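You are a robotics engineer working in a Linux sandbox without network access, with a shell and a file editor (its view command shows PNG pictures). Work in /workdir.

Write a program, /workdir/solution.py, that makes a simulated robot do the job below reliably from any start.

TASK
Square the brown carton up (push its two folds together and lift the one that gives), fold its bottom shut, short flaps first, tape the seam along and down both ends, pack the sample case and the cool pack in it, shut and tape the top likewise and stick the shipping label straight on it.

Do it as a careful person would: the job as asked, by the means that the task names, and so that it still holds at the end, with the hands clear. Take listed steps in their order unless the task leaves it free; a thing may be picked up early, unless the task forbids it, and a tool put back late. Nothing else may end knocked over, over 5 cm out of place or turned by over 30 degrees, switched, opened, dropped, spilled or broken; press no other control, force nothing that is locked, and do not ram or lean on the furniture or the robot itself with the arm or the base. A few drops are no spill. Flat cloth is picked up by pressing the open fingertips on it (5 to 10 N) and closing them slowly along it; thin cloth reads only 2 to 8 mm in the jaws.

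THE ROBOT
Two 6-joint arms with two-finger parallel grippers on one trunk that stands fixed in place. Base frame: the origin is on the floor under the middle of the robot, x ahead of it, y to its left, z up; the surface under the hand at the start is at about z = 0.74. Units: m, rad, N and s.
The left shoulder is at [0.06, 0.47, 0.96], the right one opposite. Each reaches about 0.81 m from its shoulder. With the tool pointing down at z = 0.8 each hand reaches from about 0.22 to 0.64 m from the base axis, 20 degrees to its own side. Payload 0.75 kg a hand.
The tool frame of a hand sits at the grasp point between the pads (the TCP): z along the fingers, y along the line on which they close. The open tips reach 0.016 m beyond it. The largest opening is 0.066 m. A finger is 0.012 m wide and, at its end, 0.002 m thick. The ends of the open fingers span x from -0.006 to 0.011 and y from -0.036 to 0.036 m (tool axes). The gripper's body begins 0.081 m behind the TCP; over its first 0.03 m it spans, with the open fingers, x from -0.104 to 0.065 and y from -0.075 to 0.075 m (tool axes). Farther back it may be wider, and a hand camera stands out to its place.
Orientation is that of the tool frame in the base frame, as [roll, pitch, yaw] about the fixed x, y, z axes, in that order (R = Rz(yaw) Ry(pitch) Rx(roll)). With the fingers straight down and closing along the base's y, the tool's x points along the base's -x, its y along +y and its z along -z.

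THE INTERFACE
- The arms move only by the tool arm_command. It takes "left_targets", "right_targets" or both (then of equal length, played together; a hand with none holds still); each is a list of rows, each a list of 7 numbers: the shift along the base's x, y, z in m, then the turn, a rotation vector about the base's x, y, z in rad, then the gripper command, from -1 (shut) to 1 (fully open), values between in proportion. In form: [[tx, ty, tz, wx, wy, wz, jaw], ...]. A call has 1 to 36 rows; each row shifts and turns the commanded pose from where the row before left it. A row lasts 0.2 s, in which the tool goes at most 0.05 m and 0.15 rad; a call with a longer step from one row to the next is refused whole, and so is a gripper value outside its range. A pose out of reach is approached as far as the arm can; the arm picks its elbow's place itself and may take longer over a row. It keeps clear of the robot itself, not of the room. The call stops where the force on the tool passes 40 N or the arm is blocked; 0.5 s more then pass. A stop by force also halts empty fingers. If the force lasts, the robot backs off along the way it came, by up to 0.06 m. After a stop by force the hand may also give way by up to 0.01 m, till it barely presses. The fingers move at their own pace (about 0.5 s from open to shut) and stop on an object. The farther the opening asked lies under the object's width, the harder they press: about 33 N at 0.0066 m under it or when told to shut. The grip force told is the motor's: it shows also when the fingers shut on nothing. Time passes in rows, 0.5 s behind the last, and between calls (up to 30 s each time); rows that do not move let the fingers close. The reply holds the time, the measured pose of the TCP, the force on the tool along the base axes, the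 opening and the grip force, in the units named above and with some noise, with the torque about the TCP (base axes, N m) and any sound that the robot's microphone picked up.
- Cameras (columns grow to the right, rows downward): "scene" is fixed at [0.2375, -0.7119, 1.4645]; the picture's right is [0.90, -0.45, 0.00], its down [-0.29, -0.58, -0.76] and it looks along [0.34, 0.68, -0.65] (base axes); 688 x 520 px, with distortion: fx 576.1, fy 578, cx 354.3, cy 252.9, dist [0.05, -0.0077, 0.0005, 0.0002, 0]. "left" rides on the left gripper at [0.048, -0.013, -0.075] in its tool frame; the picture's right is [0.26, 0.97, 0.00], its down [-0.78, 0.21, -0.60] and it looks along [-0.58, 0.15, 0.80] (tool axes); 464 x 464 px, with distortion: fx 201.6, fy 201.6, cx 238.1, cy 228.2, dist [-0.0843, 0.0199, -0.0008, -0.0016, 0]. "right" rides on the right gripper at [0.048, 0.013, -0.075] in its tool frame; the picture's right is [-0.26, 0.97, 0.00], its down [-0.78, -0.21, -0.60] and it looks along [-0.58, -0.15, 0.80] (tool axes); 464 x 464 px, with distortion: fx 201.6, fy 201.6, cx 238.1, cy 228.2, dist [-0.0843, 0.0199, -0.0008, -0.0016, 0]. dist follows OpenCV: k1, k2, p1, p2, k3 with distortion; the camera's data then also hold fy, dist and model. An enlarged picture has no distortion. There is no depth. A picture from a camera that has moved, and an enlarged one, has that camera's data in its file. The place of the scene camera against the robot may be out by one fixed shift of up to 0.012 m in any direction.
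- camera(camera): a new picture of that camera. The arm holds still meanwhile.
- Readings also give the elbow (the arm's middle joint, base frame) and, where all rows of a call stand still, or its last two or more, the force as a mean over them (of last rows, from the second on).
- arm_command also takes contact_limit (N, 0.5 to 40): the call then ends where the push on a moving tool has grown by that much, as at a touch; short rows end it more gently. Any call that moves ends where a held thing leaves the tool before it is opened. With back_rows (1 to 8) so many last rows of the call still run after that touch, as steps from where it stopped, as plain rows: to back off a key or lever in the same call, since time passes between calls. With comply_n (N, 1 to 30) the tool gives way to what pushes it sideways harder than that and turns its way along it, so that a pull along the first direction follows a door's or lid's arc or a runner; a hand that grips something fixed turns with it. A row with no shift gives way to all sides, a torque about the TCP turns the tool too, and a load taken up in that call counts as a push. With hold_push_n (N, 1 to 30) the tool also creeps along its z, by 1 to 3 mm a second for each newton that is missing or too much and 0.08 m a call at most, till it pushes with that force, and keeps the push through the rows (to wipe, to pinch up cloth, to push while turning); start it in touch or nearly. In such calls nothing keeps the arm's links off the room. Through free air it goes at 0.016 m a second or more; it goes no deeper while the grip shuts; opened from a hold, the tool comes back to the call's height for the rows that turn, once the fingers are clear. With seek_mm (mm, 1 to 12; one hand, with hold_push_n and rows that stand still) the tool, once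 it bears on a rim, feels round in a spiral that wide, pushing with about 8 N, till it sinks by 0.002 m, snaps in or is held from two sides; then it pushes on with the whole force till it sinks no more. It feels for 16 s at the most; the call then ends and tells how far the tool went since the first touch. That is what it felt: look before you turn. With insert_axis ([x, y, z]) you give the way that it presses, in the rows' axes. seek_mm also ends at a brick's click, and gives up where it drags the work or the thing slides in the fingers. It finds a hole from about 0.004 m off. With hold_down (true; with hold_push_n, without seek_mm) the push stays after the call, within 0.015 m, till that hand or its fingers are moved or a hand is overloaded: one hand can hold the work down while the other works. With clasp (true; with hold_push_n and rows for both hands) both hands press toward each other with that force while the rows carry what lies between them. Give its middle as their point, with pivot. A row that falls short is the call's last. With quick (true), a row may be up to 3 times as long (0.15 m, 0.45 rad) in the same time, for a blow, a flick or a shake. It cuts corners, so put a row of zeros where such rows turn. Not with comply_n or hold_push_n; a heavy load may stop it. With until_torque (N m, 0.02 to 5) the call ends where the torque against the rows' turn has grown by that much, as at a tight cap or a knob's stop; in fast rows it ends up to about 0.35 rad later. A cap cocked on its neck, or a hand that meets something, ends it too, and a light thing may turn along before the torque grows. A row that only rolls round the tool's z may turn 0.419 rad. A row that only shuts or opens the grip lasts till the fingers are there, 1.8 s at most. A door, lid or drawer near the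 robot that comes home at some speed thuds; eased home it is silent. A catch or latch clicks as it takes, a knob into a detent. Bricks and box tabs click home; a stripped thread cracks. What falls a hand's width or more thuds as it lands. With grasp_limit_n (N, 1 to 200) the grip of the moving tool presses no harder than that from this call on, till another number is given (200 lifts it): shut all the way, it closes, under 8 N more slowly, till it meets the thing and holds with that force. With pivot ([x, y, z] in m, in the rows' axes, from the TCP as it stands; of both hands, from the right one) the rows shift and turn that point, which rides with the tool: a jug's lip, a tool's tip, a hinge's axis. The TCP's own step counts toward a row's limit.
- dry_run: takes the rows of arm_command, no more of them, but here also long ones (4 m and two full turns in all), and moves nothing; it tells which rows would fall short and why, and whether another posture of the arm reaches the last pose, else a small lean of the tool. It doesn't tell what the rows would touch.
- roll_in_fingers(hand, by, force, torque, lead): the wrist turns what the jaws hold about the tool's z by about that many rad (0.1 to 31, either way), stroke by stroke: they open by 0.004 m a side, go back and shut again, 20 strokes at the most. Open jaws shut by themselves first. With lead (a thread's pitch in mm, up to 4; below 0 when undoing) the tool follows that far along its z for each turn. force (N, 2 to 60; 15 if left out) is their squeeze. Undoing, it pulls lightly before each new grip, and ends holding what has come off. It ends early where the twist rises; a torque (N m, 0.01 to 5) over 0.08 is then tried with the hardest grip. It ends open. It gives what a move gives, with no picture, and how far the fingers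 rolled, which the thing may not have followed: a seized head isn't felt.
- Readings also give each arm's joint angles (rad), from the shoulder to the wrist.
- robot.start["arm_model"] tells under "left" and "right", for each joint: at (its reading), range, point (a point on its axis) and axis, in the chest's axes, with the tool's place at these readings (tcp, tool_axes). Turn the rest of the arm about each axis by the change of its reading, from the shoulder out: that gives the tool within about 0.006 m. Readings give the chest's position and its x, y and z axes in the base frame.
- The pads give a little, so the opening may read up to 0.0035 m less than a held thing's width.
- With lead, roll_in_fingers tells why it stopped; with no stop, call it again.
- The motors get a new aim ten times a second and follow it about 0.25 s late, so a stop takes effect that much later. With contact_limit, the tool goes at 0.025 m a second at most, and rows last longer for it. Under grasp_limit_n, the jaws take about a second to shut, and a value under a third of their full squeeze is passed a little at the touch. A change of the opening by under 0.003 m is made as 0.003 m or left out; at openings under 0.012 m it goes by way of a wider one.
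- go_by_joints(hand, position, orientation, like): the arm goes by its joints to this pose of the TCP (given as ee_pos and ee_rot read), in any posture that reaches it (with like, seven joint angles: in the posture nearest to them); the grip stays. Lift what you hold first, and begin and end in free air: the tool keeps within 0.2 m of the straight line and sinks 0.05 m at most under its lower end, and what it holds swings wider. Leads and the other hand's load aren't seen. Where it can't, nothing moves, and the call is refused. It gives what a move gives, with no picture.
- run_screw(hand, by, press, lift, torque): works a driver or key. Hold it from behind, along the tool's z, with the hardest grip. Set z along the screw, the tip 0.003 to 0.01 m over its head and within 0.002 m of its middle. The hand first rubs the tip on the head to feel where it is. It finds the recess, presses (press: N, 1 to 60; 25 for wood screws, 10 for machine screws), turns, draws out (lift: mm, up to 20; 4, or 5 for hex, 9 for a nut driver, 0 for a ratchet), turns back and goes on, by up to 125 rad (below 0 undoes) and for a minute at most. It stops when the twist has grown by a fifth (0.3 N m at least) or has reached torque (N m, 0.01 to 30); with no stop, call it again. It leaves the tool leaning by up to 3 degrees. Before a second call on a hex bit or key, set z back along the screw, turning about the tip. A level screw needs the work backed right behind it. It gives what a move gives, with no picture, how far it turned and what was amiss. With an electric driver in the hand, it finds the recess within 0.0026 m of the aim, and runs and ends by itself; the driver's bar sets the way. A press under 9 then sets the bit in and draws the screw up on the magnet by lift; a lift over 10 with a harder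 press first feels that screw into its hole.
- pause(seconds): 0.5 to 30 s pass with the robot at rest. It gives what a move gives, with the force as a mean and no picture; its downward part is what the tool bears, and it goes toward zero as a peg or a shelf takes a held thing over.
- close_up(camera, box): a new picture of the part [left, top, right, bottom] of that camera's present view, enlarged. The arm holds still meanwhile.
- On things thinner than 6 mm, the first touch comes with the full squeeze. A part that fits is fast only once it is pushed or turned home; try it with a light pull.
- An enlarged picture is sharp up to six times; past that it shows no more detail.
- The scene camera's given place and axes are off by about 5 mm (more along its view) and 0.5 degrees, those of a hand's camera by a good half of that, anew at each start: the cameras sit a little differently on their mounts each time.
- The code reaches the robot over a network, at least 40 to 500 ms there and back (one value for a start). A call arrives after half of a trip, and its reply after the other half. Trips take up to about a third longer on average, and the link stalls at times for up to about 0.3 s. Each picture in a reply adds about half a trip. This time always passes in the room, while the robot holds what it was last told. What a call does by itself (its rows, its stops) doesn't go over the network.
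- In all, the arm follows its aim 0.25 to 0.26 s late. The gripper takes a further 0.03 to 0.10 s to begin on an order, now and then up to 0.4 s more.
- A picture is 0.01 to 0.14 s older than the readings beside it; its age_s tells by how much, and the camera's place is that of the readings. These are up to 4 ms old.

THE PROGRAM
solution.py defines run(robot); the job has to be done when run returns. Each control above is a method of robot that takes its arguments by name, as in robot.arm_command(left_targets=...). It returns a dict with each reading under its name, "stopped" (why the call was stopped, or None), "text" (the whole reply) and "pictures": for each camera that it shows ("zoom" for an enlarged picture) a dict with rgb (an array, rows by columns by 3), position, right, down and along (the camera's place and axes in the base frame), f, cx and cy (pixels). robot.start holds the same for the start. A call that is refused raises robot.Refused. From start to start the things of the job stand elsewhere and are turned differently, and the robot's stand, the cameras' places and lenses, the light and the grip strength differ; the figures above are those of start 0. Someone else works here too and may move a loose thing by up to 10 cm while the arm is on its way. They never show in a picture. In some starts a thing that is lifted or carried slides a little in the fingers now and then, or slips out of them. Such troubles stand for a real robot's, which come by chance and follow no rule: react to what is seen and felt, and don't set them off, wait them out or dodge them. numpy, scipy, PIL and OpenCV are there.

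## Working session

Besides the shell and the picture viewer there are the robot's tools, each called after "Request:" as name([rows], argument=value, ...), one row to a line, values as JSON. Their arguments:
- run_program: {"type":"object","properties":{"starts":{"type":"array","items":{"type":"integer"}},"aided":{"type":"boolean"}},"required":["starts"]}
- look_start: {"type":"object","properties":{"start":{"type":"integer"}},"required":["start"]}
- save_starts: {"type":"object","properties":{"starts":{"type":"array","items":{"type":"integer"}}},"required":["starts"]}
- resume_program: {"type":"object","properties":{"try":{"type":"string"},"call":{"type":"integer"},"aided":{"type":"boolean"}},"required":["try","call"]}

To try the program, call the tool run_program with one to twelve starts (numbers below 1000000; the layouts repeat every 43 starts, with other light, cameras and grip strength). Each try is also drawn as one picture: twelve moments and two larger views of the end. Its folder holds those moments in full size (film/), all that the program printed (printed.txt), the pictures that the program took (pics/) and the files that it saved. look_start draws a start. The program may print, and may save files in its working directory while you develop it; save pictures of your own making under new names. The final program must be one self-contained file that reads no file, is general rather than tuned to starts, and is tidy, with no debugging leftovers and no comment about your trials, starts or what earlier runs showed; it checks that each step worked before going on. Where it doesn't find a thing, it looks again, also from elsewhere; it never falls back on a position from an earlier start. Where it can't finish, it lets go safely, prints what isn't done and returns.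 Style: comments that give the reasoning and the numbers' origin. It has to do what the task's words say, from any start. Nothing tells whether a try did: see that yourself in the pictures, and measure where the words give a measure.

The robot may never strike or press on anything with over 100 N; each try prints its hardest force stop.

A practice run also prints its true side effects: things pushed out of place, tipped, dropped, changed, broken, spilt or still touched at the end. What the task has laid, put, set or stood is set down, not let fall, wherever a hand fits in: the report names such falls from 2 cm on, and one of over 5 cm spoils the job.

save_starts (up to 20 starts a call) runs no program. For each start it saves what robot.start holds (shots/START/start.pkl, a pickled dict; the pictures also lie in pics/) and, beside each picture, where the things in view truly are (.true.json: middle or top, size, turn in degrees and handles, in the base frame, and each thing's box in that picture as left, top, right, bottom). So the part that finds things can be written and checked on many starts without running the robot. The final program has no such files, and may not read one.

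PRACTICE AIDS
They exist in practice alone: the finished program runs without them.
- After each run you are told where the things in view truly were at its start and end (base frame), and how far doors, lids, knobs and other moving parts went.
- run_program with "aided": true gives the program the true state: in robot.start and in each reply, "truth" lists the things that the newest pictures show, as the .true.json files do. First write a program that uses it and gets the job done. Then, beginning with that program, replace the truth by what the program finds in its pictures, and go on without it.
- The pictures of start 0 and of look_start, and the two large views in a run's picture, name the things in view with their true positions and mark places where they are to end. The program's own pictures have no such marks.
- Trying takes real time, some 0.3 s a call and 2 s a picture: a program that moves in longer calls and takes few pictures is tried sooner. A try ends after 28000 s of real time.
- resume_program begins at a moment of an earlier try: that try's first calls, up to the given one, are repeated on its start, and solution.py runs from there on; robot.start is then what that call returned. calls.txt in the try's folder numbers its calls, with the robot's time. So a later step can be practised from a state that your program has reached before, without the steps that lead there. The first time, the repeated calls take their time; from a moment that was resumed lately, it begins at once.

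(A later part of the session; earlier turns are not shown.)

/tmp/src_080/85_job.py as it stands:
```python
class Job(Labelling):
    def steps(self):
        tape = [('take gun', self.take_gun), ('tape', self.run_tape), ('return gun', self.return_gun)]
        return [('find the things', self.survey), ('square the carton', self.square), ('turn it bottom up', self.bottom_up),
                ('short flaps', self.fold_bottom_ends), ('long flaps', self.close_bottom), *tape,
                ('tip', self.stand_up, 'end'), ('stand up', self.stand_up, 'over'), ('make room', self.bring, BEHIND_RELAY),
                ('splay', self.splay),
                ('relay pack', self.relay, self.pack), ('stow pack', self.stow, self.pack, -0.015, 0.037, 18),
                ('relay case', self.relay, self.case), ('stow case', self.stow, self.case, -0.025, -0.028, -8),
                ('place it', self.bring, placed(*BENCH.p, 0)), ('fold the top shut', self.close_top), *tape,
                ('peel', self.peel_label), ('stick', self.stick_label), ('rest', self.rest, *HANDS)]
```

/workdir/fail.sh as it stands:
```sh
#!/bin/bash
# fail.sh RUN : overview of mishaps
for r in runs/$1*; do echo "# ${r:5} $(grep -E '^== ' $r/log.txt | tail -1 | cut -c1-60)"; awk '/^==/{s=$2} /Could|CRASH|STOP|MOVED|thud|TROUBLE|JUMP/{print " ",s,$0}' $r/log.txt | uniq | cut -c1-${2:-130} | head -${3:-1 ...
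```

```bash
cd /workdir && ./fail.sh 095 2>&1 | head -60
```

```text
# 095_start1090 == 17 ALL DONE (call 778, t 1366, real 1979)
# 095_start1094 == 13 tape the top (call 650, t 982, real 1143)
  12   JUMP carton [-43 2]
  12   JUMP carton [-25 -117]
  13 Could not tape the top: the right hand has no room to get at the carton.
  13 TROUBLE 718 gave up [-0.6  -0.34  0.21  0.25  0.25  0.25]
# 095_start1100 == 13 tape the top (call 602, t 969, real 1090)
  2   JUMP carton [32 0]
  3   STOP 150 stopped in row 4 (right hand): the held thing left the tool; the commanded pose is now the measured one
  13 Could not tape the top: the left hand has no room to get at the carton.
  13 TROUBLE 761 gave up [-0.05  0.19  0.25  0.25  0.25  0.25]
# 095_start1101 == 17 ALL DONE (call 816, t 1306, real 1876)
  13 Could not tape the top: the tape gun is not in the right hand.
  13   MOVED tape gun [-5 31]
# 095_start1102 == 17 ALL DONE (call 790, t 1209, real 1784)
  2   JUMP carton [34 5]
# 095_start1105 == 17 ALL DONE (call 775, t 1233, real 1715)
  2   JUMP carton [36 7]
# 095_start1107 == 17 ALL DONE (call 780, t 1186, real 1622)
# 095_start1108 == 17 ALL DONE (call 833, t 1211, real 1729)
  1 Could not square the carton up: a fingertip has slid over its fold.
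# 095_start1111 == 17 ALL DONE (call 775, t 1133, real 1630)
  4 Could not fold the bottom's long flaps: the right hand is held up.
```

```bash
cd /workdir && cat src/60_flaps.py; cat src/85_job.py
```

```text
# ---------------------------------------------------------------- folding the flaps
# Poses are in the axes of the carton's rim. A flap springs back by four tenths of the angle that it was folded to.

LONG_FLAP = dict(left=LEFT, right=RIGHT)


def on_flap(flap, angle, radius, R, force=0, gap=0, aside=ZERO, face=1):
    """Shut fingertips on the outer (1) or inner face of a flap that is folded in by an angle, at a radius from its hinge."""
    n, a = OUTWARD[flap], rad(angle)
    hinge = n * REACH[flap] - BOARD * Z * (flap in (NEAR, FAR)) + aside
    along, out = Z * np.cos(a) - n * np.sin(a), face * (n * np.cos(a) + Z * np.sin(a))
    return touching(hinge + radius * along + out * (BOARD / 2 + gap), out, R, SHUT, -force * out)


def folding_force(angle):
    """A crease resists with up to 0.3 N m."""
    return np.interp(angle, (-20, 10, 40, 100, 137), (1, 2, 3.5, 5, 7))


def astride(flap, choice, angle, gap=0):
    """The open hand astride a short wall, the inner finger on its flap. Turned this way, the gripper stays outside
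    the long flaps. At 128 degrees, shutting the jaws to 30 mm folds the flap on to 148."""
    tilt, side = choice
    R = lean(np.interp(angle, (40, 110), (42, tilt)), 180 * (flap == FAR)) @ rz(side * SQUARE)
    pose = on_flap(flap, angle, np.interp(angle, (85, 128), (0.045, 0.05)), R, folding_force(angle) * (not gap), gap)
    return pose.but(shift=-0.033 * R[:, 1] * np.sign(R[2, 1]), jaw=OPEN)


def on_near_flap(azimuth, angle, gap=0):
    """The sample case stops this flap at 116 degrees."""
    angle = min(angle, 116)
    return on_flap(NEAR, angle, 0.045, lean(48, azimuth, -1), folding_force(angle) * (not gap), gap, 0.02 * Y)


def on_far_flap(tilt, angle, gap=0):
    R = lean(np.interp(angle, (0, 70), (tilt, 15)), 90) @ rz(-SQUARE)
    return on_flap(FAR, angle, 0.045, R, folding_force(angle) * (not gap), gap)


def on_long_flap(h, azimuth, angle, gap=0):
    R = lean(np.interp(angle, (-35, 90), (55, 40)), azimuth)
    return on_flap(LONG_FLAP[h], angle, np.interp(angle, (0, 90), (0.062, 0.05)), R, folding_force(angle) * (not gap), gap, -0.01 * X)


class FlapWork(CartonWork):

    def on_rim(self, **ways):
        return {h: [self.carton.rim @ pose for pose in way] for h, way in ways.items()}

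    def splay(self):
        """Bend the long flaps outward: the gripper is wider than the room between them."""
        carton = self.carton
        if carton.upper[LEFT:].max() < -15:
            return

        def inside(h, R, angle, radius, force=0, gap=0):
            return on_flap(LONG_FLAP[h], -angle, radius, R, force, gap, -0.045 * X, face=-1)

        def way(h, R):
            start = -carton.upper[LONG_FLAP[h]]
            return [inside(h, R, start, 0.06, 0, 0.022).but(shift=0.06 * Z)] + [
                inside(h, R, *s) for s in ((start, 0.06, 0, 0.022), (start / 2 + 10, 0.06, 1, 0.008), (30, 0.058, 2), (50, 0.055, 2),
                                           (68, 0.055, 3), (50, 0.06), (35, 0.07, 0, 0.005), (25, 0.14))]

        leans = dict(left=[(36, -65), (42, -65), (36, -50), (26, -65), (32, -90)], right=[(30, 90), (36, 75)])
        chosen = self.approach(carton, lambda: carton.rim, **{h: {c: way(h, lean(*c)) for c in leans[h]} for h in HANDS})
        ways = self.on_rim(**{h: way(h, lean(*chosen[h])) for h in HANDS})
        self.settle({h: ways[h][:2] for h in HANDS}, step=0.012)
        self.move({h: ways[h][2:6] for h in HANDS}, step=0.008)
        self.pause(6)
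        self.move({h: ways[h][6:] for h in HANDS}, step=0.015)
        carton.expect(upper=((*carton.upper[:LEFT], -32, -32), (3, 3, 15, 15)))
        self.find(carton)
        if carton.upper[LEFT:].max() > -15:
            raise Trouble('a long flap has not been bent outward')

    def fold_short_flaps(self, on, choices, aside, last):
        """Both at once, so that the pushes cancel, and as deep as they go, so that they stay nearly shut.
        Tells the ways off them."""
        carton = self.carton
        angles = (10, 25, 40, 55, 70, 85, 100, 115, last - 5, last)
        chosen = self.approach(carton, lambda: carton.rim, **{h: {
            c: [on[h](c, 0, 0.022).but(shift=aside[h]), on[h](c, 0, 0.022)] + [on[h](c, a) for a in angles[::3]] for c in choices[h]}
            for h in HANDS})
        self.settle(self.on_rim(**{h: [on[h](chosen[h], 0, 0.022)] for h in HANDS}))
        self.bear(self.on_rim(**{h: [on[h](chosen[h], a) for a in angles] for h in HANDS}), 5)
        return self.on_rim(**{h: [on[h](chosen[h], *s) for s in ((100, 0.001), (80, 0.01), (70, 0.03), (75, 0.09))] for h in HANDS})

    def fold_bottom_ends(self):
        """The long flaps pass over a short one only if that stays within 8 degrees of shut."""
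        carton = self.carton
        self.bring(self.on_table(ASKEW), 0.025, 15)
        leaving = self.fold_short_flaps(dict(left=partial(astride, NEAR), right=partial(astride, FAR)),
                                        {h: list(product((26, 30), (1, -1))) for h in HANDS},
                                        dict(left=V(-0.02, 0, 0.04), right=V(0.02, 0, 0.04)), 128)
        deepest = {h: self.goal(h) for h in HANDS}
        self.move({h: [pose.but(jaw=jaw_for(width), push=-4 * Z) for width in (0.055, 0.045, 0.036, 0.029)]
                   for h, pose in deepest.items()}, grasp_limit_n=14)
        self.pause(15)
        self.move({h: pose.but(push=ZERO) for h, pose in deepest.items()}, grasp_limit_n=200)
        self.move(leaving, step=0.012)
        carton.expect(corner=(90, 3), upper=((86, 86, 0, 0), (8, 8, 3, 3)))
        self.find(carton)
        if carton.upper[:LEFT].min() < 79:
            raise Trouble('a short flap stands open')

    def fold_long_flaps(self, hands, press):
        """Fold them shut and keep pressing on them. The hand that is not named holds the carton meanwhile."""
        carton = self.carton

        def way(h, azimuth):
            start = carton.upper[LONG_FLAP[h]]
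            return [on_long_flap(h, azimuth, start, 0.05).but(shift=0.04 * Z), on_long_flap(h, azimuth, start, 0.02)] + [
                on_long_flap(h, azimuth, angle) for angle in np.linspace(start + 12, 88, 7)]

        azimuths = dict(left=(-75, -60), right=(90, 75))
        chosen = self.approach(carton, lambda: carton.rim, **{h: {a: way(h, a) for a in azimuths[h]} for h in hands})
        ways = self.on_rim(**{h: way(h, chosen[h]) for h in hands})
        self.settle({h: ways[h][1] for h in hands})
        self.bear({h: ways[h][2:] for h in hands}, 4)
        self.move(self.on_rim(**{h: [on_long_flap(h, chosen[h], 90).but(push=-press * Z)] for h in hands}), step=0.005)
        for h in hands:
            if self.read(h).p[2] > self.goal(h).p[2] + 0.012:
                raise Trouble('the %s long flap does not shut' % h)
            carton.x[4 + LONG_FLAP[h]] = SQUARE

    def close_bottom(self):
        self.bring(self.on_table(BENCH))
        self.fold_long_flaps(HANDS, 8)
        self.leave_long_flaps()

    def close_top(self):
        """The near flap does not go deep enough to stay shut, so the left hand stays on it, and holds the carton by it."""
        carton = self.carton
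        self.bring(self.on_table(placed(*BENCH.p, 0)))
        if carton.upper[:LEFT].min() > 79:      # an earlier attempt got as far as that
            self.fold_long_flaps(HANDS, 8)
            return self.leave_long_flaps()
        self.splay()
        leaving = self.fold_short_flaps(dict(left=on_near_flap, right=on_far_flap), dict(left=(-18, -26, -35), right=(25, 32, 40)),
                                        dict(left=V(-0.02, 0.02, 0.04), right=V(0.005, -0.06, 0.04)), 140)
        self.move(dict(left=self.goal('left').but(push=-18 * Z)), step=0.005)
        self.pause(15)
        self.move(dict(right=leaving['right']), step=0.012)
        carton.expect(upper=((110, 84, *carton.upper[LEFT:]), (5, 5, 5, 5)))
        self.fold_long_flaps(['right'], 15)
        self.move(dict(left=leaving['left']), step=0.012)
        self.fold_long_flaps(['left'], 8)
        self.leave_long_flaps()

    def leave_long_flaps(self):
        carton = self.carton
        self.pause(10)
        self.move(self.on_rim(**{h: [on_long_flap(h, 82 * -self.arm[h].side, *s) for s in ((70, 0.001), (50, 0.001), (35, 0.06))]
                                 for h in HANDS}), step=0.012)
        carton.expect(corner=(90, 1), upper=((86, 86, 50, 50), (2, 2, 15, 15)))
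        self.find(carton)
        if carton.upper[LEFT:].min() < 30:
            raise Trouble('a long flap stands open')


# ---------------------------------------------------------------- the job

class Job(Labelling):

    def steps(self):
        """Each step begins by seeing how things stand, so it can be taken again if it goes wrong."""
        return [('find the things', self.survey),
                ('square the carton up', self.square),
                ('turn it bottom up', self.bottom_up),
                ("fold the bottom's short flaps", self.fold_bottom_ends),
                ("fold the bottom's long flaps", self.close_bottom),
                ('tape the bottom', self.tape_seam),
                ('lay the tape gun aside', self.return_gun),
                ('tip the carton on its end', partial(self.tip, 'end')),
                ('stand it upright', partial(self.tip, 'over')),
                ('open its top wide', self.open_top),
                ('pack the cool pack', partial(self.stow, self.pack, -0.015, 0.037, 18)),
                ('pack the sample case', partial(self.stow, self.case, -0.025, -0.028, -8)),
                ('fold the top shut', self.close_top),
                ('tape the top', self.tape_seam),
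                ('put the tape gun back', self.return_gun),
                ('stick the label on', self.label_carton),
                ('take the hands away', partial(self.rest, *HANDS))]

    def recover(self):
        with suppress(Trouble):
            self.let_go()
            if self.carton.seen:
                self.take_stock()

    def attempt(self, what, step):
        for _ in range(4):
            try:
                step()
                return True
            except Trouble as trouble:
                print('Could not %s: %s.' % (what, trouble))
                self.recover()
        return False

    def give_up(self):
        for step in (self.put_items_down, self.put_label_back, self.return_gun, self.let_go):
            with suppress(Trouble):
                step()
```

```bash
cd /workdir && W=230 ./st.sh 095_start1094 12 | head -90; ls -d */095_start1094 2>/dev/null; cat st.sh
```

```text
== 12 fold the top shut (call 531, t 761, real 727)
[535] saw carton slr 0.80/196 [469 -138] -2 [92 0 2 -42 -36] e[2 0 0] 0.2 | bt:-42 ft:-36 
approach {'r': ((0, 1), 25)}
[552] saw carton slr 0.88/206 [382 -141] -3 [92 0 1 -41 -36] e[2 1 0] 0.1 | bt:-42 ft:-36 
[557] saw carton slr 0.89/316 [384 -141] -3 [92 0 1 -42 -36] e[4 0 0] 0.1 | bt:-42 ft:-36 
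approach {'l': (-26, 20), 'r': (25, 25)}
[577] saw carton slr 0.76/214 [385 -146] -4 [93 110 84 -60 -37] e[3 2 0] -0.2 | bt:-62 ft:-36 lt:87 rt:119 
approach {'r': (90, 25)}
[593] MISSED carton slr 0.61/187 0.61/186 0.62/183 0.19/36 
[601] MISSED carton lrs 0.39/137 0.51/165 0.51/165 0.22/75 
[601] MISSED carton l 0.75/95 0.75/95 0.74/94 0.30/38 
[601] MISSED carton r 0.35/53 0.20/32 0.44/48 0.44/60 
JUMP carton [-43 2]
[608] saw carton lrs 0.93/316 [343 -144] -10 [93 110 85 -42 90] e[4 1 0] 0.0 | bt:-42 ft:52 lt:88 rt:85 
[612] saw carton slr 0.84/209 [342 -145] -10 [93 110 85 -42 91] e[4 0 0] -0.0 | bt:-42 ft:52 lt:88 rt:85 
approach {'l': (-75, 25)}
[628] MISSED carton slr 0.30/91 0.55/114 0.57/117 0.17/48 
[635] MISSED carton lrs 0.14/50 0.63/162 0.62/161 0.62/161 
[635] MISSED carton l 0.25/29 0.70/59 0.69/58 0.70/59 
[635] MISSED carton r 0.09/12 0.16/23 0.17/24 0.17/24 
[642] MISSED carton lrs 0.15/46 0.66/190 0.65/188 0.66/190 
[642] MISSED carton l 0.07/10 0.74/59 0.74/58 0.74/59 
[642] MISSED carton r 0.27/24 0.17/27 0.17/27 0.15/23 
JUMP carton [-25 -117]
[649] saw carton lrs 0.08/15 0.75/98 [317 -262] -13 [91 86 86 73 49] e[2 0 0] 0.1 | bt:-42 ft:52 lt:88 rt:85 
runs/095_start1094
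#!/bin/bash
# st.sh run_start step [from to]: the log of one step, compact
cd /workdir; awk -v a=$2 '/^==/{s=$2} s==a' runs/$1*/log.txt | sed -E 's/ w0| t90|[a-z][bt]:(89|90|91) |bw:(8[789]|9[01]) //g; s/^ +//' | sed -n "${3:-1},${4:-400}p" | cut -c1-${W:-130}
```

```bash
cd /workdir && W=230 ./st.sh 095_start1100 12 | head -70; W=230 ./st.sh 095_start1100 13 | head -50
```

```text
== 12 fold the top shut (call 525, t 837, real 789)
[529] saw carton slr 0.89/223 [465 -130] -4 [92 0 1 -37 -37] e[1 0 0] 0.1 | bt:-36 ft:-37 
approach {'r': ((0, 1), 25)}
[546] saw carton slr 0.91/216 [385 -139] -3 [92 2 1 -36 -37] e[1 1 0] -0.0 | bt:-36 ft:-37 rt:-1 
[551] saw carton slr 0.91/289 [385 -139] -3 [92 3 1 -36 -37] e[1 0 0] 0.1 | bt:-36 ft:-37 rt:-1 
approach {'l': (-18, 19), 'r': (25, 25)}
[571] saw carton slr 0.90/258 [392 -150] -2 [92 110 84 -46 -39] e[1 1 0] 0.1 | bt:-51 ft:-37 lt:83 rt:119 
approach {'r': (90, 25)}
[585] saw carton slr 0.88/266 [391 -151] -1 [91 110 84 -37 90] e[1 0 0] -0.0 | bt:-36 lt:95 rt:93 
approach {'l': (-75, 22)}
[601] saw carton slr 0.96/323 [391 -151] -1 [91 86 86 51 52] e[1 0 0] 0.0 | bt:52 ft:53 lt:87 rt:87 
== 13 tape the top (call 602, t 969, real 1090)
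[606] saw tape gun rs 0.97/141 [401 -448] 2 e[2 -1 0] -0.2
approach {'r': (-15, 21)}
[607] mv |r[358 -468 814] e[-3 -1 -2] F[0 0 2] w50 C[389 -225 792] y179 bt:52 ft:53 lt:87 rt:87 
[608] mv |r[364 -467 816] e[3 -1 0] F[-2 -1 1] w50 C[389 -225 792] y179 bt:52 ft:53 lt:87 rt:87 
[609] mv |r[362 -466 816] e[0 1 0] F[2 0 0] w50 C[389 -225 792] y179 bt:52 ft:53 lt:87 rt:87 
[611] saw tape gun rs 0.88/149 [400 -448] 2 e[1 -1 0] 0.1
[612] mv |r[358 -465 807] e[-3 1 1] F[0 0 3] w50 C[389 -225 792] y179 bt:52 ft:53 lt:87 rt:87 
[613] mv |r[360 -466 796] e[-2 1 0] F[0 0 2] w50 C[389 -225 792] y179 bt:52 ft:53 lt:87 rt:87 
[614] mv |r[359 -466 787] e[-2 1 1] F[1 0 2] w50 C[389 -225 792] y179 bt:52 ft:53 lt:87 rt:87 
[615] mv |r[358 -466 777] e[-2 1 1] F[1 0 3] w50 C[389 -225 792] y179 bt:52 ft:53 lt:87 rt:87 
[616] mv |r[358 -466 766] e[-2 1 0] F[1 0 2] w50 C[389 -225 792] y179 bt:52 ft:53 lt:87 rt:87 
[617] mv |r[358 -466 766] e[-3 1 0] F[0 0 2] w50 C[389 -225 792] y179 bt:52 ft:53 lt:87 rt:87 
[618] mv |r[362 -466 766] e[1 1 0] F[-4 -1 2] w50 C[389 -225 792] y179 bt:52 ft:53 lt:87 rt:87 
[619] mv |r[363 -465 766] e[2 1 0] F[-3 0 2] w22 C[389 -225 792] y179 bt:52 ft:53 lt:87 rt:87 
[620] mv est[162 -367 -84] s49 true[162 -361 -88] s49 o-8/-9 T0.01 w22 
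[621] mv est[159 -368 -47] s48 true[159 -363 -50] s48 o-8/-9 T0.25 w22 
[622] held 0.71/82 d[-3 -1 1] [0 0 0] est[160 -367 -51] s48 true[159 -363 -50] s48 o-8/-9 T0.25 w22
Could not tape the top: the left hand has no room to get at the carton.
RETRY 622 [ 0.25  0.25  0.22 -0.12]
[622]  |l[307 179 1038] e[-1 2 0] F[1 -1 -1] w66 |r[431 -481 938] e[2 1 -1] F[5 -2 -8] w22 C[389 -225 792] y179 bt:52 ft:53 lt:87 rt:87 
[630] saw carton slrl 0.71/194 [391 -151] -1 [91 86 86 52 52] e[1 0 0] -0.1 | bt:52 ft:53 lt:87 rt:87 
[630] saw carton slrl 0.76/210 [391 -150] -1 [91 86 86 52 64] e[1 0 0] -0.1 | bt:52 ft:53 lt:87 rt:87 
[630] saw carton slrl 0.76/211 [392 -150] -1 [91 86 86 52 64] e[2 0 0] -0.1 | bt:52 ft:53 lt:87 rt:87 
[630] saw carton slrl 0.76/211 [392 -150] -1 [91 86 86 52 64] e[2 0 0] -0.1 | bt:52 ft:53 lt:87 rt:87 
[632] held 0.73/88 d[-1 0 1] [0 0 0] est[159 -364 12] s48 true[156 -361 14] s48 o-8/-8 T0.28 w22
[633] mv est[159 -366 -65] s49 true[157 -364 -63] s49 o-8/-9 T0.26 w22 
[634] mv est[162 -368 -64] s50 true[162 -365 -61] s50 o-8/-9 T0.27 w22 
[635] mv est[163 -368 -83] s50 true[161 -365 -79] s50 o-8/-9 T0.25 w22 
[636] mv est[161 -337 -71] s90 true[157 -336 -76] s89 o4/5 T0.05 w22 
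[637] held 0.99/92 d[-2 0 1] [0 1 0] est[163 -336 -74] s89 true[158 -334 -76] s89 o5/5 T0.05 w22
[638] mv est[160 -336 -75] s90 true[154 -335 -76] s89 o5/5 T-0.01 w22 
[639] mv |r[355 -467 770] e[0 -1 1] F[2 0 -3] w55 C[389 -225 792] y179 bt:52 ft:53 lt:87 rt:87 
[640] mv |r[357 -465 870] e[3 1 1] F[0 0 -3] w55 C[389 -225 792] y179 bt:52 ft:53 lt:87 rt:87 
[642] saw tape gun rs 0.92/138 [394 -448] 4 e[2 -1 0] 0.6
[645] saw tape gun rs 0.93/134 [394 -448] 4 e[2 -1 0] 0.6
approach {'r': (-15, 19)}
[646] mv |r[353 -470 814] e[-2 -2 -2] F[1 0 2] w50 C[389 -225 792] y179 bt:52 ft:53 lt:87 rt:87 
[647] mv |r[355 -468 814] e[0 0 -2] F[-3 -1 0] w50 C[389 -225 792] y179 bt:52 ft:53 lt:87 rt:87 
[648] mv |r[356 -468 816] e[1 0 0] F[2 0 -3] w50 C[389 -225 792] y179 bt:52 ft:53 lt:87 rt:87 
[650] saw tape gun rs 0.88/141 [394 -448] 4 e[2 -1 0] 0.7
[651] mv |r[356 -468 809] e[2 0 3] F[0 0 3] w50 C[389 -225 792] y179 bt:52 ft:53 lt:87 rt:87 
[652] mv |r[354 -468 799] e[0 0 3] F[1 0 2] w50 C[389 -225 792] y179 bt:52 ft:53 lt:87 rt:87 
[653] mv |r[354 -468 789] e[-1 -1 2] F[0 -1 2] w50 C[389 -225 792] y179 bt:52 ft:53 lt:87 rt:87 
[654] mv |r[354 -468 778] e[-1 0 2] F[1 0 3] w50 C[389 -225 792] y179 bt:52 ft:53 lt:87 rt:87 
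[655] mv |r[353 -468 768] e[-1 0 2] F[0 0 2] w50 C[389 -225 792] y179 bt:52 ft:53 lt:87 rt:87 
[656] mv |r[353 -468 768] e[-1 0 2] F[1 0 2] w50 C[389 -225 792] y179 bt:52 ft:53 lt:87 rt:87 
[657] mv |r[353 -469 765] e[-1 -1 -1] F[-2 -1 2] w50 C[389 -225 792] y179 bt:52 ft:53 lt:87 rt:87 
[658] mv |r[358 -468 767] e[3 0 1] F[-5 0 1] w50 C[389 -225 792] y179 bt:52 ft:53 lt:87 rt:87 
[659] mv |r[360 -467 767] e[5 1 1] F[-4 1 4] w22 C[389 -225 792] y179 bt:52 ft:53 lt:87 rt:87 
```

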